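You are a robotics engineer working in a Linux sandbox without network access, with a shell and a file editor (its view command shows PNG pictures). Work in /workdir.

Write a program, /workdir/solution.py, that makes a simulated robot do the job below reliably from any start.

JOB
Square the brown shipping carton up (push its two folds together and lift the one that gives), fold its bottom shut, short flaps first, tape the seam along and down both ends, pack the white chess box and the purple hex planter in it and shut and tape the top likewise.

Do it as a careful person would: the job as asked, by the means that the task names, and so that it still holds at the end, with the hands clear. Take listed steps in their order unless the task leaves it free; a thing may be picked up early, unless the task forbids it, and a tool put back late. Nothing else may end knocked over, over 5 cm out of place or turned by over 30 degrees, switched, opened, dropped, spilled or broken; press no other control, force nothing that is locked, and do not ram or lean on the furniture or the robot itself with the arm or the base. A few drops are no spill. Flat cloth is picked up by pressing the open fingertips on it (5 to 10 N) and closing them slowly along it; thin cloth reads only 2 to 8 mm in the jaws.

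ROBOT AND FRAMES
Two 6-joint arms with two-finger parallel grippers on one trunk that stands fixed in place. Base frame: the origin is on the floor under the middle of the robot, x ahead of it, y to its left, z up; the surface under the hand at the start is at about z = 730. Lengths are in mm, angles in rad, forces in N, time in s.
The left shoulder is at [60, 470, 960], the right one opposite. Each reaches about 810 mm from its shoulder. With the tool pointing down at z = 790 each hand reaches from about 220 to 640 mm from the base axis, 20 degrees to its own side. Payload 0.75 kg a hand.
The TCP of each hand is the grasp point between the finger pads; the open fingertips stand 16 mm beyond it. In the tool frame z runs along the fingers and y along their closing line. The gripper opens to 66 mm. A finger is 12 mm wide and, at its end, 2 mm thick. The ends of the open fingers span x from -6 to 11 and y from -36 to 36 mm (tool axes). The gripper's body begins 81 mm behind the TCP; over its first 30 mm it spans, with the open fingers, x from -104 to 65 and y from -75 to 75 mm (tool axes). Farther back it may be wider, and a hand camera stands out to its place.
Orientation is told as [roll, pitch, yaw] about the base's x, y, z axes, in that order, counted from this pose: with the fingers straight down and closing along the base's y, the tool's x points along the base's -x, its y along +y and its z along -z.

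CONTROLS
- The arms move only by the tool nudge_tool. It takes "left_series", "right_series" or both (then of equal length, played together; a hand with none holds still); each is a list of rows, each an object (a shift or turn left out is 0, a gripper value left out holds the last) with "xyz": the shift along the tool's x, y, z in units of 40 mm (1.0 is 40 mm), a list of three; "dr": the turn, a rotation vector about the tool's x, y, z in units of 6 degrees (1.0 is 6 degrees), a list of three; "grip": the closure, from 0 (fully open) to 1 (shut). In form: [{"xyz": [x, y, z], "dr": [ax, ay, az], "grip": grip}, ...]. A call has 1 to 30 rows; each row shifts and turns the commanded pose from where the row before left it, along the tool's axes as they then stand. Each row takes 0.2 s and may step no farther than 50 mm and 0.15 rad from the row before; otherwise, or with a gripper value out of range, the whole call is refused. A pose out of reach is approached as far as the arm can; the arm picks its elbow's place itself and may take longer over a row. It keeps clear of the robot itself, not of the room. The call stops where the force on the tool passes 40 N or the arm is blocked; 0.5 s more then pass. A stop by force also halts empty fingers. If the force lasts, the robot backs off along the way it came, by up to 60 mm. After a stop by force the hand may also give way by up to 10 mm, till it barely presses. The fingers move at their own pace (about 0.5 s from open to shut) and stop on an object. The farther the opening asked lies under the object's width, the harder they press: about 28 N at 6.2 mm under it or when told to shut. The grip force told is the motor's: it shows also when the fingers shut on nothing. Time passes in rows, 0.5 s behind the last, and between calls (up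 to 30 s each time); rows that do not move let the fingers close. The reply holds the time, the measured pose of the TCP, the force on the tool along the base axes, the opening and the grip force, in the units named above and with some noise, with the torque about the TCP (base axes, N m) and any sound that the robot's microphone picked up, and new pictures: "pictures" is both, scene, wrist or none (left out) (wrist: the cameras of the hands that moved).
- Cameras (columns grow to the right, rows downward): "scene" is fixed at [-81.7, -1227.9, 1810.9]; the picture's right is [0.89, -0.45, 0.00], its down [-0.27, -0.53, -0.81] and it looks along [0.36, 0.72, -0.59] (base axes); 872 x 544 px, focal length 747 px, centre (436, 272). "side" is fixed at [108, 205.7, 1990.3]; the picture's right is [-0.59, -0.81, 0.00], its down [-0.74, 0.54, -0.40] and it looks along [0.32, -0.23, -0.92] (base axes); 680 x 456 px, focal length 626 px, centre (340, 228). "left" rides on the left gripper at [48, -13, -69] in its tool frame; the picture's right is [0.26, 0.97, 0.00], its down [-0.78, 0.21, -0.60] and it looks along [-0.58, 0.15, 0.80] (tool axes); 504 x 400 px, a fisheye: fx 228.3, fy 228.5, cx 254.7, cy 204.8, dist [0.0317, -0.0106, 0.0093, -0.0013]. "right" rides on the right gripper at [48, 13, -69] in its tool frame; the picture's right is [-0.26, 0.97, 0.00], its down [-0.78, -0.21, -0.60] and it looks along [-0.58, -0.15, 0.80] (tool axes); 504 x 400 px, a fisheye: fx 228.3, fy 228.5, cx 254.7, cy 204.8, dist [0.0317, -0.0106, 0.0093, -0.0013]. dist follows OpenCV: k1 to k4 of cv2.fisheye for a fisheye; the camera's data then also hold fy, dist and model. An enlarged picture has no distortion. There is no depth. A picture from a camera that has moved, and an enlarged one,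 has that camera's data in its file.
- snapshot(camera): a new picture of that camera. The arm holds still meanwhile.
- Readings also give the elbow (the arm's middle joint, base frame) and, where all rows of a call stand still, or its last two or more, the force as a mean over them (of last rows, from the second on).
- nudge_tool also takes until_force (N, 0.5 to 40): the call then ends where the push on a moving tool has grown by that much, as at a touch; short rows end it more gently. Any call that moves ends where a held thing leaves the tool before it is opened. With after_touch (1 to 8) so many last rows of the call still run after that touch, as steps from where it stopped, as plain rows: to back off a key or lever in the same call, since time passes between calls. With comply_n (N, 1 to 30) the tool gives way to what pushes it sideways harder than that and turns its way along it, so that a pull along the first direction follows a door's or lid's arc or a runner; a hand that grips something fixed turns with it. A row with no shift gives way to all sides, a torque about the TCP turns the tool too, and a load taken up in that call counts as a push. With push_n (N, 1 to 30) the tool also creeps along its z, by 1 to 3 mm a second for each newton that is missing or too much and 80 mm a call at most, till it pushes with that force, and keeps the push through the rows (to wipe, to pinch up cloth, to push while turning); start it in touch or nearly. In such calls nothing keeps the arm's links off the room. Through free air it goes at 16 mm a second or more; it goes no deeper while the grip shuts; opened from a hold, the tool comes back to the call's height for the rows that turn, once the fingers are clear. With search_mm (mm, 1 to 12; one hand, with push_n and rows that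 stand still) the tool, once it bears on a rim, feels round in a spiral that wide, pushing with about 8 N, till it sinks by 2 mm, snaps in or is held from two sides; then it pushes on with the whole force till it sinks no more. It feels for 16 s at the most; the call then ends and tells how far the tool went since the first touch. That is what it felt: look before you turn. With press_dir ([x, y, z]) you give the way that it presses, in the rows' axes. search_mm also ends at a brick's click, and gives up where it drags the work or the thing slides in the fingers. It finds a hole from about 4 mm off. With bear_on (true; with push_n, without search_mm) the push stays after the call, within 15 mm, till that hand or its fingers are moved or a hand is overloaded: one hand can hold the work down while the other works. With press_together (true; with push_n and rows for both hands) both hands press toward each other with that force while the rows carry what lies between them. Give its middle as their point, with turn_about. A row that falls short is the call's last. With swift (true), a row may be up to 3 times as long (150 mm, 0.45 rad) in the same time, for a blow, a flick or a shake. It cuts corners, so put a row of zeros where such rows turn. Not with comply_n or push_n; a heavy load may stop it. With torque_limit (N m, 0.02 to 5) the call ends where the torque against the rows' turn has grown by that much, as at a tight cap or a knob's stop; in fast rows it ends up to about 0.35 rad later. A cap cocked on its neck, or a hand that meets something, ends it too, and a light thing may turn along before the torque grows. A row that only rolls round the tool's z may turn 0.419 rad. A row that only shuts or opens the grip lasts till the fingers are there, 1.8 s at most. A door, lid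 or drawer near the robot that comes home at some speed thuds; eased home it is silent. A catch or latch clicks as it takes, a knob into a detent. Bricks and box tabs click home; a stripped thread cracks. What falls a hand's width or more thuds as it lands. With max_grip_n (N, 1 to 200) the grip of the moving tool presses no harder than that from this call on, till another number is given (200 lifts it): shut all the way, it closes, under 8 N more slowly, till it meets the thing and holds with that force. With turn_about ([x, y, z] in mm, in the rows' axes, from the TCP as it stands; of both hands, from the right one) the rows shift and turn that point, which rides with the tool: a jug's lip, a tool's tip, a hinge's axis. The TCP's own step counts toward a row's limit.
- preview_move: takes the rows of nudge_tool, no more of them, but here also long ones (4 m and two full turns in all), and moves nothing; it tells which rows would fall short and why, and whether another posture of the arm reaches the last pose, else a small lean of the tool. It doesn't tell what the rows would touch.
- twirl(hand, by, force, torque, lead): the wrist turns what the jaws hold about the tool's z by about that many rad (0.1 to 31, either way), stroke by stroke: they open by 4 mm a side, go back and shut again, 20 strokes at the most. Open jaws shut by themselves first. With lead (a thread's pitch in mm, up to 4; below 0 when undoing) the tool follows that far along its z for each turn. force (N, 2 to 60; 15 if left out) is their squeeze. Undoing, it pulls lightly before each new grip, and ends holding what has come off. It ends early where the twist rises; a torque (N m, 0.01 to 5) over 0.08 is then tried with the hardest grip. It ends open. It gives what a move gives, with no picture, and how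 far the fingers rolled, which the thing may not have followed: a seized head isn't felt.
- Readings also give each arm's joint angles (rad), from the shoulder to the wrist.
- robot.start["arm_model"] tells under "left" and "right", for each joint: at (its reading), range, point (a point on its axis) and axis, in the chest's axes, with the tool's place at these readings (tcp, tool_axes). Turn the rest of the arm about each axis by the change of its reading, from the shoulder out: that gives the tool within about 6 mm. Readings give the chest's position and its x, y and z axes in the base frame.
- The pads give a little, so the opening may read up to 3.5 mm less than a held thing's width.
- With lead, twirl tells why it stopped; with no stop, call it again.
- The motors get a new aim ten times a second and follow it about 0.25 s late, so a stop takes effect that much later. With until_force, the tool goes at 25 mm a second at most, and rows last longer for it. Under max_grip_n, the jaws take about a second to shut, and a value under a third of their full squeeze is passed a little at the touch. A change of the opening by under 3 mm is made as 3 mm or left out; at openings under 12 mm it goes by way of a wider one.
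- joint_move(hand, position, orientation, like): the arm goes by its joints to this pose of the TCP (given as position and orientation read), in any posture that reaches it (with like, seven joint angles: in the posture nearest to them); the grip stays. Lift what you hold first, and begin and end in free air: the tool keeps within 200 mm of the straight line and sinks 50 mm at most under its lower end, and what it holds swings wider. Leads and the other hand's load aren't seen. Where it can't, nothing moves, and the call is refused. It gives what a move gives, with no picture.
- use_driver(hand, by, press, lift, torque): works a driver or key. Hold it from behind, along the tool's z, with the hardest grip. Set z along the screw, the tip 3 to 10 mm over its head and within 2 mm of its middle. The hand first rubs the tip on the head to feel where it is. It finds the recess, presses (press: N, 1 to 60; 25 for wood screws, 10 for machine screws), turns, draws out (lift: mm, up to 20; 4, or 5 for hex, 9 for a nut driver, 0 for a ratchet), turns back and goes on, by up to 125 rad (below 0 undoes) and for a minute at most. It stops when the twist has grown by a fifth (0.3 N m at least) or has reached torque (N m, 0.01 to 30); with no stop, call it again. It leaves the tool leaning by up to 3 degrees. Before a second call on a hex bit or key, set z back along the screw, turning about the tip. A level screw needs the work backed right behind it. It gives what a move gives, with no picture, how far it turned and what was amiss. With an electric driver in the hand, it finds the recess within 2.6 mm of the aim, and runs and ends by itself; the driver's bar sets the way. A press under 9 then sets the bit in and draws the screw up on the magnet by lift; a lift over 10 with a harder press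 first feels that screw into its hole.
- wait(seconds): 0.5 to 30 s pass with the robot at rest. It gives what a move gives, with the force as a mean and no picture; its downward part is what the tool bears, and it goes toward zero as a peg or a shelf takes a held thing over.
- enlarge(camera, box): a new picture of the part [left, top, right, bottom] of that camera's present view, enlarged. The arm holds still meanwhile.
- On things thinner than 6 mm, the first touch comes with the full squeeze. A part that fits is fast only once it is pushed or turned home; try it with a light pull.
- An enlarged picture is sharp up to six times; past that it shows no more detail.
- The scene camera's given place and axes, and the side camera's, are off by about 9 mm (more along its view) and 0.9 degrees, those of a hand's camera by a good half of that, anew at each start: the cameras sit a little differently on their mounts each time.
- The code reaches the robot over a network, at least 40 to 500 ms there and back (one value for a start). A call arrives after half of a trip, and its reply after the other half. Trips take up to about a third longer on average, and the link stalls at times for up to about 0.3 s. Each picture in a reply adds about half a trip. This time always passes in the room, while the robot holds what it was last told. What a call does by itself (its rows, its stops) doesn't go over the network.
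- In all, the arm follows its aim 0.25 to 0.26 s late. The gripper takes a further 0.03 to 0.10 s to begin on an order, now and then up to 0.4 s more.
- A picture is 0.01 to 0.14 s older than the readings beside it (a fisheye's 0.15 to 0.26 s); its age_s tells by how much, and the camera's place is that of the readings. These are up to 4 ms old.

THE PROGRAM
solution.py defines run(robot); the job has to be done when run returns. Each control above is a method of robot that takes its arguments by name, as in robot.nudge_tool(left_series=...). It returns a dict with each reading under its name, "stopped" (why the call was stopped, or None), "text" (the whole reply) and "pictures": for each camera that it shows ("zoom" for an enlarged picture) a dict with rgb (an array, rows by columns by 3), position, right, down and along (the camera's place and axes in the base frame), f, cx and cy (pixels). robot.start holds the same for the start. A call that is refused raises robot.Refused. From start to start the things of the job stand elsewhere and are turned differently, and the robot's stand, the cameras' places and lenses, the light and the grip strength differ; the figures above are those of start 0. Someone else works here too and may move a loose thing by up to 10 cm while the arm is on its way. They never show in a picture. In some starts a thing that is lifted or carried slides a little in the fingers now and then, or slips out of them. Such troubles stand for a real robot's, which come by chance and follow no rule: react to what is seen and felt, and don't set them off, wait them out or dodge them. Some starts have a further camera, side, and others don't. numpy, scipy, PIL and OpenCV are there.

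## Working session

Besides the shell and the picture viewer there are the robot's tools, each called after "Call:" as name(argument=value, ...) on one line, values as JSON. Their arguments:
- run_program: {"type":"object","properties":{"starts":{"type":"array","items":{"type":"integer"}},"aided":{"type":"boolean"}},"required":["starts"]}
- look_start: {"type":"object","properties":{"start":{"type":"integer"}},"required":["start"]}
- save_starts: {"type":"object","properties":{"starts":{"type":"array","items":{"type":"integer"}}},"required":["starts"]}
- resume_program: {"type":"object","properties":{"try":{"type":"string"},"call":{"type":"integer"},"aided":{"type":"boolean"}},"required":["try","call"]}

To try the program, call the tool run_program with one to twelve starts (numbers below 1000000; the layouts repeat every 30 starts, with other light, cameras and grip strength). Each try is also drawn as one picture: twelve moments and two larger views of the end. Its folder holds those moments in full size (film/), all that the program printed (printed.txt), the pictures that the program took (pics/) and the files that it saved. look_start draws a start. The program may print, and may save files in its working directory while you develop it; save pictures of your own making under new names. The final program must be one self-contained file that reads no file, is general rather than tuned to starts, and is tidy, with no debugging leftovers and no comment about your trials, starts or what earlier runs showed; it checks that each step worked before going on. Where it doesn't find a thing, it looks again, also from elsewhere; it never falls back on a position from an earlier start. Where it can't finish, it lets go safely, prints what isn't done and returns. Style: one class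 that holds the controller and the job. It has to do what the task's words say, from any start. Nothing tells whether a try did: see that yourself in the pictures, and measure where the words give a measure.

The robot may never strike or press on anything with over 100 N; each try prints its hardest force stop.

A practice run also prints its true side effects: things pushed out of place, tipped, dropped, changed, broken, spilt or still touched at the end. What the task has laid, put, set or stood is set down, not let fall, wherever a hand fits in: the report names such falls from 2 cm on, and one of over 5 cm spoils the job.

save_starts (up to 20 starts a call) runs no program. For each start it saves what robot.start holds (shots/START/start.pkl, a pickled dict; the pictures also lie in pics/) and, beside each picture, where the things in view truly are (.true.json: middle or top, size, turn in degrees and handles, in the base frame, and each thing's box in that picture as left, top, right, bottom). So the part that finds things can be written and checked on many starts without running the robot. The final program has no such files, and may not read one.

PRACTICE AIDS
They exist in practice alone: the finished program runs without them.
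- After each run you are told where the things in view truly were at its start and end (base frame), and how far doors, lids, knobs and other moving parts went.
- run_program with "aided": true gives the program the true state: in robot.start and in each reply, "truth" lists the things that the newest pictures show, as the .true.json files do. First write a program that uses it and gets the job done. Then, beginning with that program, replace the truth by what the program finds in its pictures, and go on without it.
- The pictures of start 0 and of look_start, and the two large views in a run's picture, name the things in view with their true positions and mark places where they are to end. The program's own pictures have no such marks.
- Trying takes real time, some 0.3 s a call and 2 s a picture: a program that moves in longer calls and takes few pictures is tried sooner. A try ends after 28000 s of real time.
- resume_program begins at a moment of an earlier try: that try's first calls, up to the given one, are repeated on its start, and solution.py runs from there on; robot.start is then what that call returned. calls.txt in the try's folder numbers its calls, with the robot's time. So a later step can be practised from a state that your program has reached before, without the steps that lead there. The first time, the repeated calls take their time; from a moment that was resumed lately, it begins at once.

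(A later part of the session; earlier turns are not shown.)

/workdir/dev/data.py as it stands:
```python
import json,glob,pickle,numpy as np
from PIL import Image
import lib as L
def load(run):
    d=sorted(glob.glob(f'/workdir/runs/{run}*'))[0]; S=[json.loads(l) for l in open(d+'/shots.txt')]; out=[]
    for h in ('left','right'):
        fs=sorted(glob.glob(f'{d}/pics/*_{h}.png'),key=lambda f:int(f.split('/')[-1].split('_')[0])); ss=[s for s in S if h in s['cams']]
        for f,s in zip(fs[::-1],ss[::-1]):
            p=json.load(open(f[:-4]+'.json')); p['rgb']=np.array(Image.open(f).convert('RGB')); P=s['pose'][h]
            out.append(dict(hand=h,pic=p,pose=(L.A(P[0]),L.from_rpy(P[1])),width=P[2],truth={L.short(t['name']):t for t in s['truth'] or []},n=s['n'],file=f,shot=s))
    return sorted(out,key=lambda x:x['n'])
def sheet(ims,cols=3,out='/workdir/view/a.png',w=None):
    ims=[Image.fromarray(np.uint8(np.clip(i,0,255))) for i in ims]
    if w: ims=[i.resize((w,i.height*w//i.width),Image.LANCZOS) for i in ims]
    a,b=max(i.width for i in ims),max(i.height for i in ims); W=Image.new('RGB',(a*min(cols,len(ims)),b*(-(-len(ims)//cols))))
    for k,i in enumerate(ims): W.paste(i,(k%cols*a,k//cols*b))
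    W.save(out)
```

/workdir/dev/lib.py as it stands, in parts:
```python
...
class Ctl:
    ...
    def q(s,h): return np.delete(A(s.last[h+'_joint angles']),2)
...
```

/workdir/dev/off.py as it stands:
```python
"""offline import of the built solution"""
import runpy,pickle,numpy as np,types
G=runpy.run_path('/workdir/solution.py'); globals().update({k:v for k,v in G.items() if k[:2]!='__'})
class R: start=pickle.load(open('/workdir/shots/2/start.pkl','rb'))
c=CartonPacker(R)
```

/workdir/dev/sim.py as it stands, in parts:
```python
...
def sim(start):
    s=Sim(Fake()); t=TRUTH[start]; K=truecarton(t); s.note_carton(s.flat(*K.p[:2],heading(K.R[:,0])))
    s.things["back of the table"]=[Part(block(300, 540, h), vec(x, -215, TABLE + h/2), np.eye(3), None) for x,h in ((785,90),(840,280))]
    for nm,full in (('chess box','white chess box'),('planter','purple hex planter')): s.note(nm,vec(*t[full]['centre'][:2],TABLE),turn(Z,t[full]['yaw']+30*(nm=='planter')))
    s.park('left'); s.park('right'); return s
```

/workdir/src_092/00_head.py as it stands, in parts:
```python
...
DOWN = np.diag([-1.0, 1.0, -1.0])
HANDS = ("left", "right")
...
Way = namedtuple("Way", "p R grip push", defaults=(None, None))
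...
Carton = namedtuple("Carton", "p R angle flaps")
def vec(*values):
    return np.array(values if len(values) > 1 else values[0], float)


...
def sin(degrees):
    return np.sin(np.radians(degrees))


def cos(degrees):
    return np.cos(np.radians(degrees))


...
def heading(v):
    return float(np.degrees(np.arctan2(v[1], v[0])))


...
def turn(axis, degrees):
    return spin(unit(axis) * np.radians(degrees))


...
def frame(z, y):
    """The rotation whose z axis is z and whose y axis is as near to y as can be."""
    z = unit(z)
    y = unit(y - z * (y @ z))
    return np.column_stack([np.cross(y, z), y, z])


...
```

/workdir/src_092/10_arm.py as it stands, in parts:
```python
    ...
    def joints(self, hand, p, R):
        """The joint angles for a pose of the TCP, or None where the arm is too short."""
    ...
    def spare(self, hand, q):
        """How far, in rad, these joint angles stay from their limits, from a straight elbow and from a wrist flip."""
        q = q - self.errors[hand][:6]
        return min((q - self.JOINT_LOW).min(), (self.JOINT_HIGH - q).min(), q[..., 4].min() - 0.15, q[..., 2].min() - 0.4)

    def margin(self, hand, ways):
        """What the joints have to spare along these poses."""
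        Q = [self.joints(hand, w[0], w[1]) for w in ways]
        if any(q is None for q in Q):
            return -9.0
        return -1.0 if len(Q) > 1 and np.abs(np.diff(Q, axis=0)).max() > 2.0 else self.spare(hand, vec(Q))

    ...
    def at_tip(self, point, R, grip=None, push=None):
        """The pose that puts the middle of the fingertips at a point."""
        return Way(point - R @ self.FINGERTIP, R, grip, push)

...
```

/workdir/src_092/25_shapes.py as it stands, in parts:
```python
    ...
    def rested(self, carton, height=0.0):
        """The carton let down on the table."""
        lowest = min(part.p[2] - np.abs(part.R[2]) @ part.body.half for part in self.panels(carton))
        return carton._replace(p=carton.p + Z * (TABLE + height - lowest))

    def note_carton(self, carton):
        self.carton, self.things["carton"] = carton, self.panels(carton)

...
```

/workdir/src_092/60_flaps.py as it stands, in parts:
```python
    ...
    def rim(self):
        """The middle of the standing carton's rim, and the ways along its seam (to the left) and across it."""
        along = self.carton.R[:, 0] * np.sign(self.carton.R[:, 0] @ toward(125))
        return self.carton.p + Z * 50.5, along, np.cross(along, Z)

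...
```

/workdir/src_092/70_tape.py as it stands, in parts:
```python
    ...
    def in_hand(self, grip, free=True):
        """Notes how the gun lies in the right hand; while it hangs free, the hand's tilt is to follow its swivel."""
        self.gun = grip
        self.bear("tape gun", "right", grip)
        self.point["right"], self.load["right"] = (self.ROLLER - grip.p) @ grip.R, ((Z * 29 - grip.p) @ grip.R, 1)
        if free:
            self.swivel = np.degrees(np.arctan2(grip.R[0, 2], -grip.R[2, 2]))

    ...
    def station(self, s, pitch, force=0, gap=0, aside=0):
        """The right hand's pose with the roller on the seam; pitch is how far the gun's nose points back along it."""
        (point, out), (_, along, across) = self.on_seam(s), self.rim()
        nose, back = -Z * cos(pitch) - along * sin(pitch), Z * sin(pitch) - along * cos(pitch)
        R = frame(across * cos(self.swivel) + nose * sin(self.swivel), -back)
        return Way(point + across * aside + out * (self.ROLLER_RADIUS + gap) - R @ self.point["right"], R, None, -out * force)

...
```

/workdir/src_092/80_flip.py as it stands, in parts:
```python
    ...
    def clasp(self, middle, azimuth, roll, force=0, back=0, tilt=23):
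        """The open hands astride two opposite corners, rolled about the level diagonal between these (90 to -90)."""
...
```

```bash
cd /workdir; tools/offline; cat > /tmp/h1.py <<'E'
exec(open('/workdir/dev/vis.py').read()); exec(open('/workdir/dev/sim.py').read())
s=sim(2)
def setup(p,az,sw,gx=-80):
    s.note_carton(s.rested(Carton(vec(*p,0),turn(Z,az)@turn(X,-90),90.,vec([(88,88,88,88),(0,0,0,0)]))))
    s.in_hand(Way(vec(gx,-26,24),turn(Y,-sw)@DOWN@turn(Z,180)))
ST=[(-125,-45,45),(-157,-55,22),(-157,-55,-4),(-124,-55,-4),(-109,-45,22),(-108,-25,22),(-103,10,0),(0,10,0),(90,10,0),(108,40,22),(109,55,22),(119,62,22),(119,62,-4),(156,62,-4),(156,62,22),(156,24,0),(109,35,40),(100,25,70)]
for p,az,sw,gx in (((339,-119),-45,54,-80),((351,-117),-44,53,-96),((343,-133),-43,54,-80)):
    setup(p,az,sw,gx); print(p,az)
    for st in ST:
        w=s.station(st[0],st[1],0,st[2]); q=s.joints('right',w.p,w.R)
        print('  ',st,w.p.round(),None if q is None else (q.round(2),round(s.spare('right',q),2)))
E
python /tmp/h1.py | cut -c1-150 | sed 's/array//; s/np.float64//'; grep -n -B3 -A8 "locate chess False" runs/092_start23/log.txt | cut -c1-150 | head -40
```

```text
(339, -119) -45
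   (-125, -45, 45) [ 568. -341.  999.] (([-0.07,  0.58,  1.21,  0.96,  1.49, -0.74]), (0.64))
   (-157, -55, 22) [ 564. -337.  939.] (([-0.08,  0.71,  1.27,  1.07,  1.51, -0.81]), (0.52))
   (-157, -55, -4) [ 545. -318.  939.] (([-0.05,  0.64,  1.39,  1.09,  1.45, -0.85]), (0.58))
   (-124, -55, -4) [ 545. -318.  972.] (([-0.05,  0.59,  1.35,  1.08,  1.49, -0.77]), (0.63))
   (-109, -45, 22) [ 552. -325. 1015.] (([-0.04,  0.5 ,  1.28,  0.97,  1.47, -0.72]), (0.72))
   (-108, -25, 22) [ 494. -267. 1096.] (([ 0.18,  0.16,  1.43,  0.7 ,  1.27, -0.58]), (0.93))
   (-103, 10, 0) [ 415. -188. 1107.] (([ 0.72, -0.09,  1.65, -0.12,  0.94, -0.09]), (0.79))
   (0, 10, 0) [ 342. -115. 1107.] (([ 1.02, -0.06,  1.62, -0.33,  1.01,  0.27]), (0.86))
   (90, 10, 0) [ 278.  -51. 1107.] (([ 1.26,  0.05,  1.49, -0.45,  1.12,  0.51]), (0.97))
   (108, 40, 22) [ 199.   28. 1103.] (([ 1.61,  0.47,  1.01, -0.9 ,  1.61,  0.52]), (0.59))
   (109, 55, 22) [ 147.   80. 1038.] (([ 1.73,  0.88,  0.61, -1.09,  1.8 ,  0.42]), (0.21))
   (119, 62, 22) [ 136.   91. 1011.] (([ 1.76,  1.05,  0.41, -1.19,  1.87,  0.31]), (0.01))
   (119, 62, -4) [ 155.   73. 1011.] (([ 1.73,  0.87,  0.77, -1.16,  1.78,  0.46]), (0.35))
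   (156, 62, -4) [155.  73. 974.] (([ 1.73,  0.9 ,  0.84, -1.14,  1.74,  0.56]), (0.32))
   (156, 62, 22) [136.  91. 974.] (([ 1.76,  1.04,  0.57, -1.16,  1.82,  0.44]), (0.17))
   (156, 24, 0) [ 224.    3. 1041.] (([ 1.49,  0.28,  1.43, -0.74,  1.23,  0.76]), (0.94))
   (109, 35, 40) [ 172.   56. 1076.] (([ 1.64,  0.56,  0.92, -0.85,  1.6 ,  0.6 ]), (0.52))
   (100, 25, 70) [ 237.  -10. 1170.] (([ 1.46,  0.28,  1.01, -0.69,  1.55,  0.44]), (0.61))
(351, -117) -44
   (-125, -45, 45) [ 592. -343. 1010.] (([-0.07,  0.67,  1.02,  0.97,  1.55, -0.67]), (0.55))
   (-157, -55, 22) [ 589. -340.  948.] (([-0.09,  0.79,  1.08,  1.07,  1.56, -0.73]), (0.43))
   (-157, -55, -4) [ 570. -322.  948.] (([-0.06,  0.71,  1.23,  1.09,  1.5 , -0.78]), (0.51))
   (-124, -55, -4) [ 570. -322.  981.] (([-0.06,  0.67,  1.18,  1.08,  1.54, -0.71]), (0.55))
   (-109, -45, 22) [ 576. -327. 1026.] (([-0.04,  0.59,  1.11,  0.97,  1.52, -0.66]), (0.63))
   (-108, -25, 22) [ 514. -267. 1110.] (([ 0.16,  0.22,  1.3 ,  0.71,  1.32, -0.56]), (0.87))
   (-103, 10, 0) [ 426. -182. 1123.] (([ 0.7 , -0.06,  1.57, -0.09,  0.97, -0.14]), (0.82))
   (0, 10, 0) [ 352. -111. 1123.] (([ 1.  , -0.04,  1.55, -0.3 ,  1.03,  0.21]), (0.88))
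   (90, 10, 0) [ 287.  -48. 1123.] (([ 1.24,  0.05,  1.44, -0.43,  1.13,  0.46]), (0.98))
   (108, 40, 22) [ 201.   34. 1116.] (([ 1.6 ,  0.48,  0.96, -0.91,  1.6 ,  0.48]), (0.56))
   (109, 55, 22) [ 146.   88. 1047.] (([ 1.73,  0.9 ,  0.54, -1.11,  1.8 ,  0.36]), (0.14))
   (119, 62, 22) [ 134.   99. 1019.] None
   (119, 62, -4) [ 153.   81. 1019.] (([ 1.73,  0.88,  0.72, -1.17,  1.76,  0.43]), (0.32))
   (156, 62, -4) [153.  81. 982.] (([ 1.73,  0.9 ,  0.81, -1.15,  1.72,  0.53]), (0.32))
   (156, 62, 22) [134.  99. 982.] (([ 1.76,  1.06,  0.5 , -1.18,  1.81,  0.4 ]), (0.1))
   (156, 24, 0) [ 229.    8. 1056.] (([ 1.48,  0.28,  1.4 , -0.73,  1.23,  0.71]), (0.94))
   (109, 35, 40) [ 174.   61. 1089.] (([ 1.64,  0.57,  0.87, -0.85,  1.59,  0.56]), (0.47))
   (100, 25, 70) [ 242.   -5. 1185.] (([ 1.45,  0.3 ,  0.93, -0.69,  1.56,  0.39]), (0.53))
(343, -133) -43
   (-125, -45, 45) [ 580. -347.  999.] (([-0.08,  0.65,  1.09,  0.95,  1.56, -0.72]), (0.57))
   (-157, -55, 22) [ 575. -343.  939.] (([-0.09,  0.77,  1.15,  1.06,  1.57, -0.78]), (0.45))
   (-157, -55, -4) [ 556. -325.  939.] (([-0.06,  0.7 ,  1.28,  1.07,  1.51, -0.82]), (0.52))
   (-124, -55, -4) [ 556. -325.  972.] (([-0.06,  0.65,  1.25,  1.07,  1.55, -0.75]), (0.57))
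   (-109, -45, 22) [ 563. -332. 1015.] (([-0.05,  0.57,  1.18,  0.96,  1.53, -0.71]), (0.65))
   (-108, -25, 22) [ 503. -276. 1096.] (([ 0.15,  0.2 ,  1.37,  0.71,  1.32, -0.62]), (0.88))
   (-103, 10, 0) [ 421. -199. 1107.] (([ 0.67, -0.1 ,  1.66, -0.06,  0.93, -0.19]), (0.78))
   (0, 10, 0) [ 346. -129. 1107.] (([ 0.98, -0.1 ,  1.66, -0.28,  0.98,  0.19]), (0.83))
   (90, 10, 0) [ 280.  -67. 1107.] (([ 1.23, -0.01,  1.56, -0.42,  1.08,  0.46]), (0.93))
   (108, 40, 22) [ 198.    9. 1103.] (([ 1.61,  0.37,  1.17, -0.9 ,  1.54,  0.55]), (0.65))
   (109, 55, 22) [ 144.   59. 1038.] (([ 1.74,  0.72,  0.91, -1.07,  1.72,  0.53]), (0.48))
   (119, 62, 22) [ 133.   70. 1011.] (([ 1.77,  0.84,  0.82, -1.15,  1.78,  0.49]), (0.38))
   (119, 62, -4) [ 152.   52. 1011.] (([ 1.74,  0.74,  1.01, -1.14,  1.71,  0.56]), (0.48))
   (156, 62, -4) [152.  52. 974.] (([ 1.74,  0.78,  1.07, -1.13,  1.67,  0.65]), (0.45))
   (156, 62, 22) [133.  70. 974.] (([ 1.77,  0.87,  0.89, -1.13,  1.73,  0.58]), (0.35))
   (156, 24, 0) [ 223.  -15. 1041.] (([ 1.49,  0.21,  1.54, -0.74,  1.18,  0.75]), (1.01))
   (109, 35, 40) [ 170.   36. 1076.] (([ 1.65,  0.45,  1.11, -0.84,  1.53,  0.64]), (0.67))
   (100, 25, 70) [ 237.  -27. 1170.] (([ 1.45,  0.19,  1.13, -0.68,  1.49,  0.43]), (0.71))
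142-  carton 0.96/334 at(379,-1,782) az-127 w87 (90,90,90,90)(0,0,0,0) err(0,-1,-1) 0.3 true w87 B[96 100 90 91] T[0 0 0 0]
143-[544 t=882.3] ==== step5 (real 811)
144-  locate chess True at(509,199) err(-1,-1) 0
145:  locate chess False
146:  locate chess False
147:  locate chess False
148:  locate chess False
149-  locate chess True at(508,280) err(-1,1) 1
150-  locate chess True at(508,277) err(-2,-2) 0
151-[603 t=999.5] lifted chess(300,-70,65) yaw37 tilt0 tcp(267,-46,86) lag(1,1,7) w51 c(1,0) w87 B[96 ? 90 91] T[0 0 0 0]
152-  carton 0.47/46 at(378,0,782) az-127 w87 (90,90,90,90)(0,0,0,0) err(-2,0,-1) 0.4 true w87 B[96 100 90 91] T[0 0 0 0]
153-held 0.75 18 [ 1.88 -0.48 -3.8  -1.16  0.65  0.72]
154-[611 t=1011.6] above chess(0,-6,230) yaw90 tilt17 tcp(-2,27,263) lag(0,-2,-1) w51 c(1,2) w87 B[96 100 90 91] T[0 0 0 0]
155-[613 t=1014.7] in chess(1,-3,116) yaw-90 tilt17 tcp(-1,31,147) lag(-1,0,1) w51 c(1,1) w87 B[96 100 90 91] T[0 0 0 0]
156-[615 t=1017.0] low chess(1,-3,55) yaw89 tilt17 tcp(0,30,87) lag(-2,1,-1) w51 c(1,1) w87 B[96 100 90 91] T[0 0 0 0]
```

```bash
cd /workdir; python - <<'E'
import glob,re
for d in sorted(glob.glob('runs/088_*')+glob.glob('runs/092_*')):
    L=open(d+'/log.txt').read().split('\n'); out=d[5:]; last=None
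    for i,l in enumerate(L):
        m=re.search(r'carton \S+ at\((\d+),(-?\d+),\d+\) az(-?\d+)',l)
        if m: last=f'({m[1]},{m[2]} {(int(m[3])+90)%180-90})'
        if re.search('==== (step3|step7)',l): out+=' | S'+last
        if '==== folded' in l: out+=' F'+last
        if l.startswith('touch') and ' g1' in l[:90] and 'F' not in l and not out.endswith('t'): out+=' T'+last+'t'
    print(out)
E
```

```text
088_start0 | S(350,-121 -41) F(360,-113 -41) T(360,-115 -42)t | S(351,-125 -41) F(360,-118 -37) T(361,-120 -37)t
088_start10 | S(351,-123 -41) F(356,-115 -40) T(358,-119 -40)t
088_start11 | S(353,-123 -42) F(362,-108 -42) T(363,-107 -42)t | S(351,-126 -41) F(362,-122 -42) T(361,-123 -42)t
088_start12 | S(351,-125 -41) F(358,-112 -40) T(360,-113 -41)t | S(350,-133 -41) F(362,-125 -43) T(364,-125 -43)t
088_start13 | S(351,-123 -42) F(350,-105 -38) T(351,-107 -38)t | S(350,-127 -41) F(364,-118 -43) T(365,-118 -42)t
088_start14 | S(350,-121 -42) F(366,-113 -40) T(363,-110 -40)t F(384,-131 -37) F(388,-127 -38) F(389,-129 -38)
088_start22 | S(350,-123 -41) F(355,-113 -41) T(354,-116 -41)t | S(344,-121 -43) F(359,-116 -42) T(361,-117 -41)t
088_start4 | S(348,-122 -42) F(361,-118 -41) T(358,-119 -41)t | S(356,-121 -41) F(369,-120 -42) T(368,-121 -42)t
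088_start6 | S(349,-123 -41) F(355,-117 -40) T(353,-119 -41)t | S(346,-129 -41) F(355,-128 -42) T(356,-129 -42)t
088_start7 | S(349,-123 -42) F(354,-103 -39) T(352,-105 -40)t | S(350,-130 -40) F(365,-121 -38)
088_start8 | S(348,-123 -42) F(355,-109 -40) T(352,-115 -40)t | S(349,-127 -41) F(340,-146 -42) T(339,-149 -41)t
088_start9 | S(350,-122 -40) F(358,-111 -38) F(364,-115 -38) F(369,-118 -37) F(373,-124 -38)
092_start15 | S(345,-129 -43) F(353,-113 -38) T(351,-113 -39)t | S(345,-140 -43) F(358,-132 -43) T(357,-133 -43)t
092_start16 | S(342,-129 -42) F(354,-115 -42) T(354,-116 -43)t | S(344,-137 -42) F(350,-126 -43) T(350,-126 -43)t
092_start17 | S(342,-129 -42) F(352,-124 -44) T(346,-127 -46)t | S(345,-133 -42) F(356,-135 -43) T(353,-137 -42)t
092_start18 | S(344,-133 -42) F(362,-127 -39) T(364,-128 -41)t | S(347,-135 -41) F(351,-137 -35) T(351,-137 -35)t
092_start20
092_start23 | S(341,-130 -43) F(354,-112 -39) F(353,-113 -38) T(352,-117 -39)t | S(344,-130 -42) F(330,-146 -43) T(332,-147 -43)t
092_start24 | S(341,-131 -43) F(343,-116 -44) T(339,-119 -45)t F(342,-116 -44) T(336,-126 -43)t
092_start25 | S(340,-130 -42) F(341,-116 -41) T(339,-116 -42)t | S(342,-131 -42) F(356,-122 -38) T(355,-120 -37)t
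092_start26 | S(345,-130 -43) F(355,-117 -42) T(352,-123 -43)t | S(348,-133 -43) F(360,-130 -45) T(358,-130 -45)t
092_start27 | S(342,-128 -42) F(351,-111 -38) T(352,-112 -39)t | S(343,-134 -43) F(351,-126 -43) T(354,-127 -44)t
092_start28 | S(342,-131 -41) F(348,-111 -42) T(350,-109 -43)t | S(345,-134 -42) F(351,-131 -41) T(352,-132 -42)t
092_start29 | S(342,-130 -43) F(351,-119 -43) T(352,-118 -43)t F(351,-117 -43) T(346,-126 -43)t | S(343,-133 -42) F(354,-131 -42) T(356,-131 -42)t
```

```bash
cd /workdir; cat >> /tmp/h1.py <<'E'
print()
def lefts():
    middle, along, across = s.rim()
    a=max(s.margin('left',[s.at_tip(middle+along*50+Z*h,R) for h in (78,3)]) for R in (frame(-along*sin(37)-Z*cos(37),side*across) for side in (1,-1)) if R[2,0]<0)
    spot,ahead=middle+along*65+across*54,-0.46*along-0.89*across
    b=max(s.margin('left',[s.at_tip(spot+Z*h,frame(ahead*sin(58)-Z*cos(58),side*np.cross(Z,ahead))) for h in (60,-1)]) for side in (1,-1))
    m,az=middle-Z*58,heading(along)-s.DIAGONAL
    f=min(s.margin(h,[s.clasp(m+Z*25,az,90,back=70,tilt=28)[h],s.clasp(m,az,90)[h]]) for h in HANDS)
    return a,b,f
for x in (340,355,370):
  for az in (-46,-41,-36):
    out=f'{x} {az}:'
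    for y in (-105,-120,-135,-150,-165):
        setup((x,y),az,54,-88); M=[s.margin('right',[s.station(st[0],st[1],0,st[2])]) for st in ST]
        out+=f' | {y} '+' '.join(f'{100*max(v,-.09):3.0f}' for v in (min(M[:6]),min(M[9:]),*lefts()))
    print(out)
E
python /tmp/h1.py | tail -9
```

```text
340 -46: | -105  53  -9  48  67  55 | -120  52  -9  51  64  52 | -135  52  10  55  61  50 | -150  51  32  57  57  47 | -165  50  39  52  54  44
340 -41: | -105  40  11  54  68  38 | -120  40  32  58  67  36 | -135  40  39  60  66  34 | -150  39  46  55  63  33 | -165  38  47  45  59  32
340 -36: | -105  24  40  62  58  15 | -120  24  46  62  57  13 | -135  24  52  57  55  10 | -150  23  53  50  54   8 | -165  21  54  36  53   6
355 -46: | -105  47  -9  48  64  55 | -120  47  -9  51  61  52 | -135  46  15  55  58  50 | -150  46  33  56  54  47 | -165  45  40  48  51  44
355 -41: | -105  34  17  54  69  43 | -120  33  34  58  66  42 | -135  33  41  58  63  40 | -150  32  47  53  60  39 | -165  31  50  41  56  38
355 -36: | -105  -9  42  61  61  21 | -120  -9  48  60  59  18 | -135  -9  53  55  58  16 | -150  -9  56  46  57  15 | -165  -9  57  31  55  13
370 -46: | -105  42  -9  48  60  55 | -120  41  -9  52  57  53 | -135  40  19  56  54  50 | -150  40  34  54  51  47 | -165  39  41  43  47  45
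370 -41: | -105  25  22  54  66  49 | -120  25  35  58  63  48 | -135  24  42  56  60  45 | -150  23  48  50  57  42 | -165  20  53  36  53  39
370 -36: | -105  -9  43  61  63  26 | -120  -9  49  59  61  24 | -135  -9  55  53  60  22 | -150  -9  59  42  59  21 | -165  -9  60  25  58  19
```

```bash
cd /workdir; cat >> /tmp/h1.py <<'E'
print()
for p,az in (((350,-120),-46),((350,-120),-49),((360,-130),-36),((370,-130),-34)):
    setup(p,az,54,-88); print(p,az,[int(100*s.margin('right',[s.station(st[0],st[1],0,st[2])])) for st in ST],
      [int(100*s.margin('right',[s.station(119,k,0,22)])) for k in (59,56,53,50,47)],[int(100*s.margin('right',[s.station(-157,k,0,22)])) for k in (-52,-49,-46)])
# folding postures
class Stop(Exception): pass
for p,az in (((343,-133),-43),((342,-150),-43),((330,-170),-49),((330,-170),-36),((365,-130),-36),((365,-170),-49)):
    s=sim(2); s.note_carton(s.rested(Carton(vec(*p,0),turn(Z,az)@turn(X,-90),90.,np.zeros((2,4))))); out=[]
    ch=s.choose
    def choose(h,plans,ig=None):
        w=ch(h,plans,ig); out.append(int(100*s.margin(h,w))); return w
    s.choose=choose
    try:
        for w in range(4): (s.fold_short_flap if w<2 else s.fold_long_flap)(w)
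    except Unfinished as e: out.append(str(e))
    print(p,az,out)
E
python /tmp/h1.py | tail -10
```

```text
(350, -120) -46 [61, 48, 55, 60, 68, 90, 81, 88, 99, 52, 0, -900, 24, 27, -900, 92, 42, 51] [-900, 3, 15, 24, 32] [53, 58, 63]
(350, -120) -49 [68, 55, 61, 66, 75, 94, 82, 91, 100, 38, -900, -900, -900, 4, -900, 87, 25, 42] [-900, -900, -900, -900, 6] [60, 64, 69]
(360, -130) -36 [-900, -900, 24, 27, 13, 63, 82, 82, 88, 77, 60, 55, 60, 58, 52, 92, 79, 80] [58, 61, 64, 67, 70] [10, 21, 30]
(370, -130) -34 [-900, -900, -900, -900, -900, 48, 83, 81, 86, 82, 66, 60, 65, 63, 57, 88, 84, 84] [63, 66, 69, 72, 75] [-900, -900, -900]
(343, -133) -43 [77, 77, 25, 18]
(342, -150) -43 [82, 81, 26, 30]
(330, -170) -49 [86, 76, 23, 36]
(330, -170) -36 [78, 86, 22, 20]
(365, -130) -36 [72, 70, 26, 20]
(365, -170) -49 [81, 78, 18, 32]
```

```bash
cd /workdir; for s in 20; do awk '/==== step1/,/==== step2/' runs/092_start$s/log.txt | sed -E 's/B\[[^]]*\] T\[[^]]*\]//g; s/ u\([^)]*\) v\([^)]*\)//; s/\(0,0,0,0\)//g; s/ w66//; s/ w0 / /' | cut -c1-170 | head -75; done
```

```text
[84 t=144.1] ==== step1 (real 104)
[94 t=158.5] pushed -4.0 z8.4 w2  c(426,-154,736) |l p(409,30,743) lag(-2,-5,1) |r p(433,-303,766) lag(-7,0,-5)
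[96 t=162.6] lifted -0.7 w3  c(428,-147,771) |l p(413,33,742) lag(-7,-8,1) |r p(435,-292,836) lag(-10,5,-5)
  carton 0.99/279 at(418,-155,736) az-88 w1  err(1,0,0) -0.4 true w2 
[111 t=188.5] pushed -4.0 z6.3 w2  c(428,-153,737) |l p(414,31,743) lag(-8,-5,0) |r p(427,-303,764) lag(-1,0,-3)
[117 t=194.9] pushed -2.8 z1.9 w2  c(431,-155,736) |l p(412,30,743) lag(-6,-4,1) |r p(434,-302,760) lag(-8,-2,3)
[123 t=201.2] pushed -0.8 z11.4 w2  c(432,-155,736) |l p(412,29,742) lag(-5,-3,1) |r p(433,-304,769) lag(-7,0,-5)
[128 t=206.7] pushed -2.6 z6.9 w2  c(431,-155,736) |l p(412,28,742) lag(-5,-3,1) |r p(433,-305,765) lag(-7,-1,-2)
[130 t=210.8] lifted -0.4 w2  c(432,-149,772) |l p(413,30,743) lag(-6,-5,1) |r p(434,-294,836) lag(-9,5,-3)
  carton 0.93/261 at(421,-158,735) az-86 w1  err(1,0,-1) 0.2 true w2 
[145 t=234.7] pushed -1.7 z7.2 w2  c(428,-157,737) |l p(409,27,742) lag(-3,-1,1) |r p(431,-306,765) lag(3,0,-1)
[151 t=241.1] pushed -0.2 z8.6 w2  c(430,-156,736) |l p(410,28,742) lag(-4,-2,1) |r p(445,-304,767) lag(-11,-1,-1)
[153 t=245.2] lifted 5.1 w31  c(428,-144,771) |l p(412,29,743) lag(-5,-4,0) |r p(442,-289,837) lag(-10,0,-2)
  carton 0.86/281 at(422,-157,744) az-86 w8  err(3,-1,-1) -0.0 true w10 
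[168 t=269.8] pushed -0.2 z30.7 w11  c(431,-155,747) |l p(410,27,742) lag(-3,-2,1) |r p(448,-302,789) lag(-13,-2,-8)
[174 t=276.0] pushed -2.2 z29.4 w11  c(430,-154,747) |l p(411,29,743) lag(-4,-3,1) |r p(447,-301,788) lag(-12,-3,-9)
[180 t=283.1] pushed -4.2 z27.1 w9  c(443,-146,745) |l p(421,37,743) lag(-15,-12,0) |r p(431,-296,785) lag(3,2,-8)
[186 t=289.6] pushed -5.8 z21.8 w9  c(442,-145,745) |l p(422,38,743) lag(-15,-13,0) |r p(431,-295,780) lag(2,3,-4)
[188 t=293.1] lifted -5.5 w7  c(443,-144,742) |l p(422,39,742) lag(-15,-14,1) |r p(431,-291,832) lag(2,12,-1)
  carton 0.97/298 at(436,-143,743) az-86 w6  err(1,0,0) -0.3 true w7 
[203 t=317.1] pushed -4.3 z22.8 w7  c(443,-145,743) |l p(421,38,743) lag(-15,-13,1) |r p(445,-294,780) lag(4,4,-8)
[209 t=323.5] pushed -6.3 z9.9 w9  c(441,-147,745) |l p(420,37,744) lag(-13,-11,-1) |r p(445,-291,768) lag(3,0,3)
[215 t=330.2] pushed -4.3 z21.6 w8  c(443,-144,744) |l p(421,39,743) lag(-15,-13,0) |r p(447,-294,779) lag(2,5,-7)
[221 t=336.7] pushed -6.3 z15.2 w8  c(442,-146,744) |l p(420,37,744) lag(-14,-11,0) |r p(448,-294,773) lag(1,3,-3)
  carton 0.99/303 at(432,-143,744) az-86 w8  err(1,0,0) -0.2 true w8 
[235 t=358.8] pushed -4.4 z29.1 w8  c(435,-150,744) |l p(416,33,744) lag(-9,-8,-1) |r p(435,-283,787) lag(8,-6,-11)
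[241 t=365.4] pushed -6.4 z10.7 w8  c(440,-148,744) |l p(420,35,745) lag(-13,-10,-1) |r p(439,-295,768) lag(4,1,5)
[247 t=371.8] pushed -4.4 z21.9 w8  c(444,-144,744) |l p(422,38,744) lag(-16,-13,-1) |r p(441,-295,780) lag(2,4,-4)
[253 t=378.3] pushed -2.7 z24.3 w8  c(444,-144,744) |l p(423,39,743) lag(-16,-13,0) |r p(440,-295,782) lag(3,3,-5)
[255 t=381.9] lifted -4.8 w7  c(443,-144,742) |l p(422,39,743) lag(-16,-13,0) |r p(440,-291,834) lag(2,13,-2)
  carton 0.98/272 at(434,-143,744) az-86 w7  err(0,-1,1) -0.1 true w7 
[270 t=408.0] pushed -2.7 z29.8 w7  c(433,-156,744) |l p(413,28,746) lag(-6,-2,-2) |r p(436,-270,788) lag(10,-20,-13)
[276 t=415.0] pushed -4.7 z12.6 w8  c(444,-144,744) |l p(422,39,742) lag(-16,-13,1) |r p(444,-292,771) lag(2,2,3)
[282 t=421.2] pushed -2.7 z23.4 w8  c(443,-144,743) |l p(422,39,743) lag(-16,-13,1) |r p(445,-294,781) lag(2,1,-6)
[288 t=427.6] pushed -4.4 z23.8 w7  c(445,-145,743) |l p(423,39,742) lag(-17,-13,1) |r p(445,-295,782) lag(1,2,-8)
  carton 0.99/290 at(434,-142,743) az-86 w6  err(1,0,1) -0.3 true w7 
[302 t=449.9] pushed -6.4 z20.4 w7  c(446,-142,743) |l p(425,41,743) lag(-19,-15,0) |r p(440,-293,778) lag(5,3,-8)
[304 t=454.0] lifted -1.0 w8  c(447,-142,743) |l p(424,41,742) lag(-18,-16,2) |r p(439,-284,839) lag(6,8,-10)
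  carton 0.92/286 at(437,-141,745) az-85 w8  err(-1,0,2) -0.1 true w8 
[319 t=477.1] pushed -6.4 z28.1 w8  c(443,-147,744) |l p(421,37,744) lag(-14,-11,-1) |r p(449,-291,786) lag(3,3,-12)
[325 t=483.6] pushed -8.0 z10.4 w8  c(443,-145,743) |l p(421,38,743) lag(-14,-13,1) |r p(445,-292,768) lag(6,2,4)
[331 t=489.8] pushed -6.0 z23.2 w8  c(442,-145,743) |l p(421,38,743) lag(-14,-13,1) |r p(448,-294,781) lag(3,5,-7)
[333 t=493.3] lifted -10.0 w9  c(442,-144,745) |l p(421,39,742) lag(-15,-14,1) |r p(448,-296,831) lag(2,18,-2)
  carton 0.96/286 at(435,-142,744) az-86 w8  err(2,-1,-1) -0.1 true w9 
[348 t=517.1] pushed -6.0 z28.3 w9  c(444,-144,745) |l p(422,38,743) lag(-16,-13,0) |r p(448,-294,786) lag(0,5,-12)
[354 t=523.6] pushed -8.0 z12.3 w9  c(442,-147,745) |l p(420,37,743) lag(-13,-11,0) |r p(442,-291,770) lag(6,1,3)
[360 t=530.2] pushed -6.0 z22.3 w9  c(443,-145,745) |l p(421,38,743) lag(-15,-12,0) |r p(445,-295,780) lag(3,4,-6)
[362 t=533.7] lifted -7.8 w8  c(443,-145,744) |l p(422,38,742) lag(-15,-12,1) |r p(446,-295,832) lag(1,16,-3)
  carton 0.99/279 at(435,-144,745) az-86 w8  err(0,-1,1) -0.1 true w8 
[377 t=558.3] pushed -6.0 z29.9 w8  c(440,-149,745) |l p(419,34,745) lag(-12,-8,-2) |r p(447,-285,788) lag(2,-5,-14)
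[383 t=565.2] pushed -8.0 z9.4 w8  c(443,-147,744) |l p(420,37,743) lag(-14,-11,0) |r p(443,-292,767) lag(6,2,5)
[389 t=571.7] pushed -6.0 z21.5 w8  c(443,-145,744) |l p(421,38,743) lag(-14,-12,0) |r p(443,-296,779) lag(5,5,-5)
[395 t=578.1] pushed -4.5 z22.6 w8  c(443,-146,744) |l p(421,37,744) lag(-15,-11,0) |r p(446,-296,780) lag(2,4,-5)
[397 t=581.6] lifted -7.4 w10  c(441,-145,746) |l p(421,38,743) lag(-15,-12,0) |r p(444,-294,832) lag(3,15,0)
  carton 0.96/284 at(434,-144,746) az-86 w9  err(1,-1,0) -0.2 true w10 
[412 t=606.7] pushed -3.6 z38.3 w10  c(436,-153,747) |l p(415,31,744) lag(-8,-5,-1) |r p(443,-274,796) lag(2,-16,-17)
[418 t=613.5] pushed -5.6 z15.8 w9  c(445,-144,746) |l p(422,39,742) lag(-16,-14,1) |r p(443,-291,774) lag(2,0,4)
[424 t=619.8] pushed -3.6 z27.2 w9  c(442,-146,745) |l p(421,37,743) lag(-15,-12,0) |r p(441,-295,785) lag(4,3,-5)
[426 t=623.0] lifted -3.1 w8  c(441,-144,744) |l p(420,39,743) lag(-14,-13,1) |r p(441,-289,835) lag(4,10,-4)
  carton 0.95/279 at(433,-143,744) az-86 w8  err(1,-1,0) -0.0 true w8 
[441 t=647.1] pushed -3.6 z29.5 w8  c(437,-150,744) |l p(416,34,744) lag(-10,-8,0) |r p(438,-282,787) lag(7,-8,-11)
[447 t=653.9] pushed -5.6 z12.1 w8  c(443,-146,743) |l p(421,37,743) lag(-15,-11,0) |r p(442,-295,770) lag(3,4,5)
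[453 t=660.4] pushed -3.6 z22.2 w8  c(442,-146,744) |l p(421,37,744) lag(-15,-12,0) |r p(443,-295,780) lag(2,4,-4)
[455 t=663.9] lifted -5.4 w7  c(441,-144,742) |l p(422,40,743) lag(-15,-14,1) |r p(443,-290,835) lag(2,11,-3)
  carton 0.95/280 at(433,-143,743) az-86 w7  err(-1,-1,1) -0.0 true w7 
[470 t=687.9] pushed -3.6 z29.6 w7  c(437,-152,743) |l p(416,32,744) lag(-9,-6,-1) |r p(441,-282,787) lag(4,-8,-13)
[476 t=694.8] pushed -5.6 z10.3 w9  c(443,-147,745) |l p(420,36,744) lag(-14,-10,-1) |r p(442,-291,768) lag(3,1,5)
[482 t=701.2] pushed -3.6 z23.1 w8  c(445,-146,744) |l p(422,37,744) lag(-16,-11,-1) |r p(442,-296,781) lag(3,5,-6)
[484 t=705.3] lifted -6.5 w6  c(443,-145,742) |l p(423,39,743) lag(-16,-13,1) |r p(441,-292,834) lag(3,12,-2)
  carton 0.99/266 at(435,-144,742) az-86 w6  err(0,-1,0) -0.1 true w6 
[499 t=729.8] pushed -3.6 z24.8 w8  c(445,-143,744) |l p(425,40,743) lag(-18,-15,0) |r p(443,-292,783) lag(5,2,-10)
[505 t=736.1] pushed -5.6 z10.7 w11  c(442,-146,748) |l p(421,36,744) lag(-14,-10,-1) |r p(442,-289,769) lag(5,-3,2)
[511 t=742.5] pushed -3.6 z23.5 w9  c(444,-144,745) |l p(423,39,744) lag(-17,-13,-1) |r p(445,-294,781) lag(3,2,-9)
[517 t=749.0] pushed -5.6 z15.4 w8  c(444,-144,744) |l p(422,39,743) lag(-16,-13,0) |r p(445,-291,773) lag(2,1,-3)
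  carton 0.98/303 at(434,-142,744) az-86 w8  err(0,0,0) -0.2 true w8 
```

```bash
cd /workdir; sq(){ awk '/==== step1/,/==== step2/' runs/$1/log.txt | sed -E 's/B\[[^]]*\] T\[[^]]*\]//g; s/ v\([^)]*\)//; s/\(0,0,0,0\)//g; s/ w66//; s/ w0 / /; s/^\[[0-9]+ t=[0-9.]+\] //' | cut -c1-150 | head -$2; }; sq 090_start15 16; for s in 15 17 25 26; do echo "-- $s"; sq 092_start$s 40 | grep -vE "^(====|pressed|left off|over|released)"; done
```

```text
-- 15
pushed -4.0 z6.0 w2  c(429,-146,736) u(-9,-100,0) |l p(440,39,743) lag(-4,-3,0) |r p(415,-294,764) lag(-2,0,-2)
pushed -2.1 z8.7 w2  c(428,-144,736) u(-10,-99,-1) |l p(443,39,744) lag(-7,-3,0) |r p(419,-293,766) lag(-6,-2,-3)
lifted -1.4 w2  c(431,-139,772) u(-9,-98,20) |l p(444,41,744) lag(-8,-5,0) |r p(422,-284,836) lag(-8,6,-3)
  carton 0.97/308 at(424,-147,737) az-95 w2  err(2,-1,0) 0.1 true w2 
pushed -2.1 z10.8 w2  c(430,-146,736) u(-9,-100,0) |l p(442,38,743) lag(-6,-3,0) |r p(417,-294,769) lag(-3,-2,-5)
pushed -3.6 z1.3 w2  c(432,-143,737) u(-8,-100,0) |l p(443,39,744) lag(-6,-4,0) |r p(416,-291,759) lag(-1,-3,3)
pushed -1.6 z10.8 w2  c(431,-144,736) u(-9,-100,0) |l p(442,39,744) lag(-6,-4,0) |r p(424,-292,768) lag(-10,-1,-4)
pushed -3.0 z6.3 w2  c(432,-144,736) u(-8,-100,-1) |l p(444,40,744) lag(-8,-4,-1) |r p(419,-292,764) lag(-4,0,-1)
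lifted -2.0 w2  c(435,-138,771) u(-7,-98,20) |l p(444,42,743) lag(-8,-6,0) |r p(425,-284,834) lag(-9,7,-1)
  carton 0.98/314 at(423,-148,738) az-95 w2  err(2,0,1) -0.0 true w2 
pushed -1.8 z10.4 w2  c(428,-148,737) u(-9,-100,0) |l p(440,36,743) lag(-4,0,0) |r p(413,-296,768) lag(-1,-1,-4)
lifted -0.9 w2  c(430,-142,771) u(-8,-98,20) |l p(441,38,744) lag(-5,-2,-1) |r p(417,-287,837) lag(-3,6,-4)
  carton 0.98/308 at(422,-148,737) az-95 w1  err(1,0,0) 0.0 true w2 
pushed -1.8 z8.9 w2  c(429,-147,737) u(-9,-100,0) |l p(441,35,744) lag(-5,0,0) |r p(406,-295,767) lag(6,-2,-3)
lifted -1.6 w2  c(432,-141,771) u(-8,-98,19) |l p(443,38,743) lag(-6,-3,0) |r p(411,-286,835) lag(2,4,-2)
  carton 0.96/276 at(420,-153,737) az-95 w2  err(2,0,0) -0.2 true w2 
pushed -1.8 z8.1 w2  c(426,-149,736) u(-9,-100,0) |l p(439,34,743) lag(-2,2,0) |r p(412,-297,766) lag(-4,-4,-2)
lifted -1.2 w7  c(429,-141,772) u(-9,-98,17) |l p(441,38,744) lag(-5,-2,-1) |r p(416,-286,836) lag(-6,4,-3)
  carton 0.98/314 at(420,-149,746) az-95 w9  err(2,0,1) 0.0 true w9 
pushed -1.8 z23.7 w9  c(427,-146,745) u(-9,-100,0) |l p(440,36,744) lag(-4,0,-1) |r p(411,-295,782) lag(-1,-3,-2)
pushed 0.1 z25.9 w10  c(429,-146,746) u(-9,-100,0) |l p(442,36,744) lag(-5,-1,-1) |r p(419,-294,784) lag(-9,0,-2)
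lifted 11.4 w34  c(430,-133,773) u(-9,-100,0) |l p(442,39,743) lag(-6,-3,0) |r p(419,-272,839) lag(-8,-9,-4)
  carton 0.90/300 at(426,-80,803) az-95 w91  err(2,0,-1) 0.1 true w90 
-- 17
pushed -4.0 z7.7 w2  c(417,-149,736) u(-8,-100,0) |l p(433,36,744) lag(-2,1,-1) |r p(412,-299,765) lag(-2,2,-4)
pushed -3.1 z6.8 w2  c(417,-147,736) u(-9,-100,0) |l p(436,37,745) lag(-6,-1,-1) |r p(414,-298,764) lag(-3,0,-2)
pushed -1.7 z11.0 w2  c(416,-143,736) u(-11,-99,0) |l p(440,40,744) lag(-9,-4,-1) |r p(417,-295,769) lag(-7,1,-5)
pushed -2.8 z6.9 w2  c(402,-143,736) u(-17,-98,0) |l p(437,39,745) lag(-6,-2,-1) |r p(415,-298,765) lag(-5,3,-2)
lifted -6.2 w2  c(403,-141,736) u(-17,-98,0) |l p(438,41,745) lag(-8,-5,-2) |r p(417,-294,835) lag(-6,16,-1)
  carton 0.99/286 at(407,-131,737) az-102 w2  err(1,0,1) 0.1 true w2 
pushed -1.4 z17.0 w2  c(397,-146,737) u(-18,-98,-1) |l p(433,35,746) lag(-2,1,-3) |r p(375,-270,774) lag(3,-5,-10)
    STOP t=256.3 stopped in row 5 (right hand): the force on the tool passed its limit at 44 N (the readings are from after the
pushed -3.4 z1.7 w2  c(401,-126,736) u(-26,-97,0) |l p(450,53,746) lag(1,0,0) |r p(367,-345,758) lag(0,0,-1)
pushed -1.4 z9.4 w2  c(398,-128,736) u(-25,-97,0) |l p(446,52,744) lag(-15,-15,-1) |r p(381,-279,767) lag(-2,5,-2)
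lifted 11.6 w32  c(399,-117,772) u(-26,-97,1) |l p(447,52,745) lag(-17,-16,-2) |r p(384,-257,837) lag(-2,-3,-4)
  carton 0.87/265 at(404,-66,804) az-104 w90  err(2,1,0) 0.1 true w90 
-- 25
pushed -4.0 z6.4 w2  c(420,-147,736) u(-3,-100,0) |l p(429,37,745) lag(-4,-3,-2) |r p(418,-299,764) lag(-2,2,-2)
pushed -2.3 z3.6 w2  c(419,-146,736) u(-5,-100,0) |l p(433,38,745) lag(-8,-4,-2) |r p(422,-298,761) lag(-6,0,2)
pushed -0.3 z10.4 w2  c(424,-146,736) u(-2,-100,0) |l p(433,38,745) lag(-7,-4,-2) |r p(419,-298,768) lag(-3,2,-3)
pushed -1.1 z10.1 w2  c(425,-146,736) u(-2,-100,0) |l p(433,38,745) lag(-8,-3,-2) |r p(418,-298,768) lag(-3,3,-3)
lifted 0.0 w7  c(428,-140,771) u(-1,-99,16) |l p(434,39,745) lag(-9,-5,-2) |r p(424,-288,837) lag(-7,8,-3)
  carton 0.99/299 at(427,-149,738) az-92 w3  err(2,0,0) -0.7 true w3 
pushed -1.1 z7.3 w3  c(427,-146,738) u(-1,-100,0) |l p(433,39,745) lag(-8,-4,-2) |r p(421,-297,765) lag(4,1,0)
lifted 19.3 w25  c(426,-134,780) u(-2,-99,11) |l p(434,40,745) lag(-9,-5,-2) |r p(417,-269,835) lag(9,-11,-2)
  carton 0.98/314 at(423,-151,742) az-92 w7  err(2,-1,0) -0.6 true w7 
pushed -1.1 z22.8 w7  c(423,-147,743) u(-3,-100,0) |l p(431,36,745) lag(-6,-2,-2) |r p(420,-298,780) lag(-1,2,-3)
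lifted 12.3 w33  c(423,-135,772) u(-3,-100,0) |l p(433,38,746) lag(-7,-4,-3) |r p(421,-276,840) lag(0,-6,-6)
  carton 0.82/273 at(426,-82,802) az-92 w91  err(2,0,-1) -0.5 true w90 
-- 26
pushed -4.0 z6.9 w2  c(425,-136,736) u(-7,-100,0) |l p(441,44,745) lag(-7,-3,-2) |r p(415,-291,764) lag(-2,2,-3)
pushed -2.6 z1.5 w2  c(423,-137,736) u(-9,-100,0) |l p(441,43,744) lag(-7,-3,-1) |r p(411,-290,759) lag(1,1,4)
pushed -0.6 z10.3 w2  c(421,-135,736) u(-10,-99,0) |l p(442,45,745) lag(-9,-4,-1) |r p(421,-291,768) lag(-8,3,-3)
lifted 0.1 w2  c(425,-130,771) u(-8,-98,20) |l p(443,46,745) lag(-9,-5,-1) |r p(428,-282,838) lag(-14,10,-4)
  carton 0.96/278 at(423,-142,737) az-94 w2  err(2,0,1) -0.4 true w2 
pushed -0.6 z6.6 w2  c(427,-137,736) u(-6,-100,-1) |l p(442,43,745) lag(-8,-2,-2) |r p(416,-291,764) lag(-1,3,1)
pushed 0.5 z16.5 w2  c(405,-156,737) u(-8,-100,0) |l p(422,24,745) lag(12,17,-1) |r p(412,-252,775) lag(3,-37,-9) w65
pushed -1.5 z9.2 w2  c(404,-149,737) u(-10,-99,0) |l p(426,31,744) lag(8,10,-1) |r p(419,-307,767) lag(-6,0,-3)
lifted 3.1 w24  c(407,-135,772) u(-11,-99,6) |l p(428,36,745) lag(6,5,-1) |r p(423,-290,839) lag(-8,3,-5)
  carton 0.96/292 at(405,-150,746) az-96 w9  err(2,0,0) -0.2 true w10 
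pushed -1.5 z27.3 w10  c(411,-141,746) u(-10,-100,0) |l p(431,37,744) lag(3,3,-1) |r p(400,-296,785) lag(-6,1,-4)
lifted 12.7 w34  c(413,-129,773) u(-10,-100,0) |l p(433,39,745) lag(1,2,-2) |r p(404,-273,840) lag(-8,-5,-6)
  carton 0.84/255 at(410,-77,804) az-97 w90  err(2,1,0) -0.2 true w90 
```

```bash
cd /workdir; cat tools/mont.py | head -30; ls runs/092_start20/pics | sed -n 1,400p | grep -v json | awk 'NR>18 && NR<60' | tr '\n' ' '
```

```text
#!/usr/bin/env python3
"""mont.py RUN [pattern ...] [-c cols] [-w cellwidth]: montage of a run's pictures -> view/a.png"""
import sys, glob, os, re
from PIL import Image, ImageDraw
a=sys.argv[1:]; cols=3; w=480; out='view/a.png'; pats=[]; lo=-1; hi=1e9
while a:
    x=a.pop(0)
    if x=='-c': cols=int(a.pop(0))
    elif x=='-w': w=int(a.pop(0))
    elif x=='-o': out=a.pop(0)
    elif x=='-r': lo=int(a.pop(0)); hi=int(a.pop(0))
    else: pats.append(x)
run=pats.pop(0)
d=sorted(glob.glob('/workdir/runs/*'))[-1] if run=='L' else sorted(glob.glob(f'/workdir/runs/{run}*'))[0]
fs=[]
for p in pats or ['']:
    fs+=sorted(glob.glob(f'{d}/{p}') if '/' in p else glob.glob(f'{d}/pics/*{p}*.png'))
def num(f):
    m=re.match(r'\d+',os.path.basename(f)); return int(m.group()) if m else 0
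fs=[f for f in fs if lo<=num(f)<=hi]
ims=[Image.open(f).convert('RGB') for f in fs]
ims=[i.resize((w,int(i.height*w/i.width)),Image.LANCZOS) for i in ims]
h=max(i.height for i in ims); rows=(len(ims)+cols-1)//cols
W=Image.new('RGB',(w*min(cols,len(ims)),h*rows))
for j,(f,i) in enumerate(zip(fs,ims)):
    ImageDraw.Draw(i).text((3,2),os.path.basename(f)[:-4],fill=(255,255,0))
    W.paste(i,((j%cols)*w,(j//cols)*h))
W.save('/workdir/'+out); print(d,len(fs),W.size)
062_left.png 073_left.png 077_left.png 088_left.png 093_right.png 104_right.png 116_scene.png 118_scene.png 124_right.png 127_right.png 135_scene.png 141_scene.png 147_scene.png 152_scene.png 154_scene.png 159_right.png 163_right.png 171_scene.png 177_scene.png 179_scene.png 184_right.png 188_right.png 195_scene.png 201_scene.png 207_scene.png 213_scene.png 215_scene.png 220_right.png 223_right.png 231_scene.png 237_scene.png 243_scene.png 249_scene.png 253_right.png 256_right.png 264_scene.png 270_scene.png 276_scene.png 282_scene.png 284_scene.png 289_right.png 
```

```bash
cd /workdir; python - <<'E'
from PIL import Image
ims=[Image.open(f'runs/092_start20/pics/{n}_scene.png').convert('RGB') for n in ('177','179','213','215','282','284')]
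print(ims[0].size)
W=Image.new('RGB',(1200,1080))
for k,i in enumerate(ims): W.paste(i.crop((280,110,580,290)).resize((600,360),Image.LANCZOS),((k%2)*600,(k//2)*360))
W.save('view/a.png')
E
```

```text
(872, 544)
```

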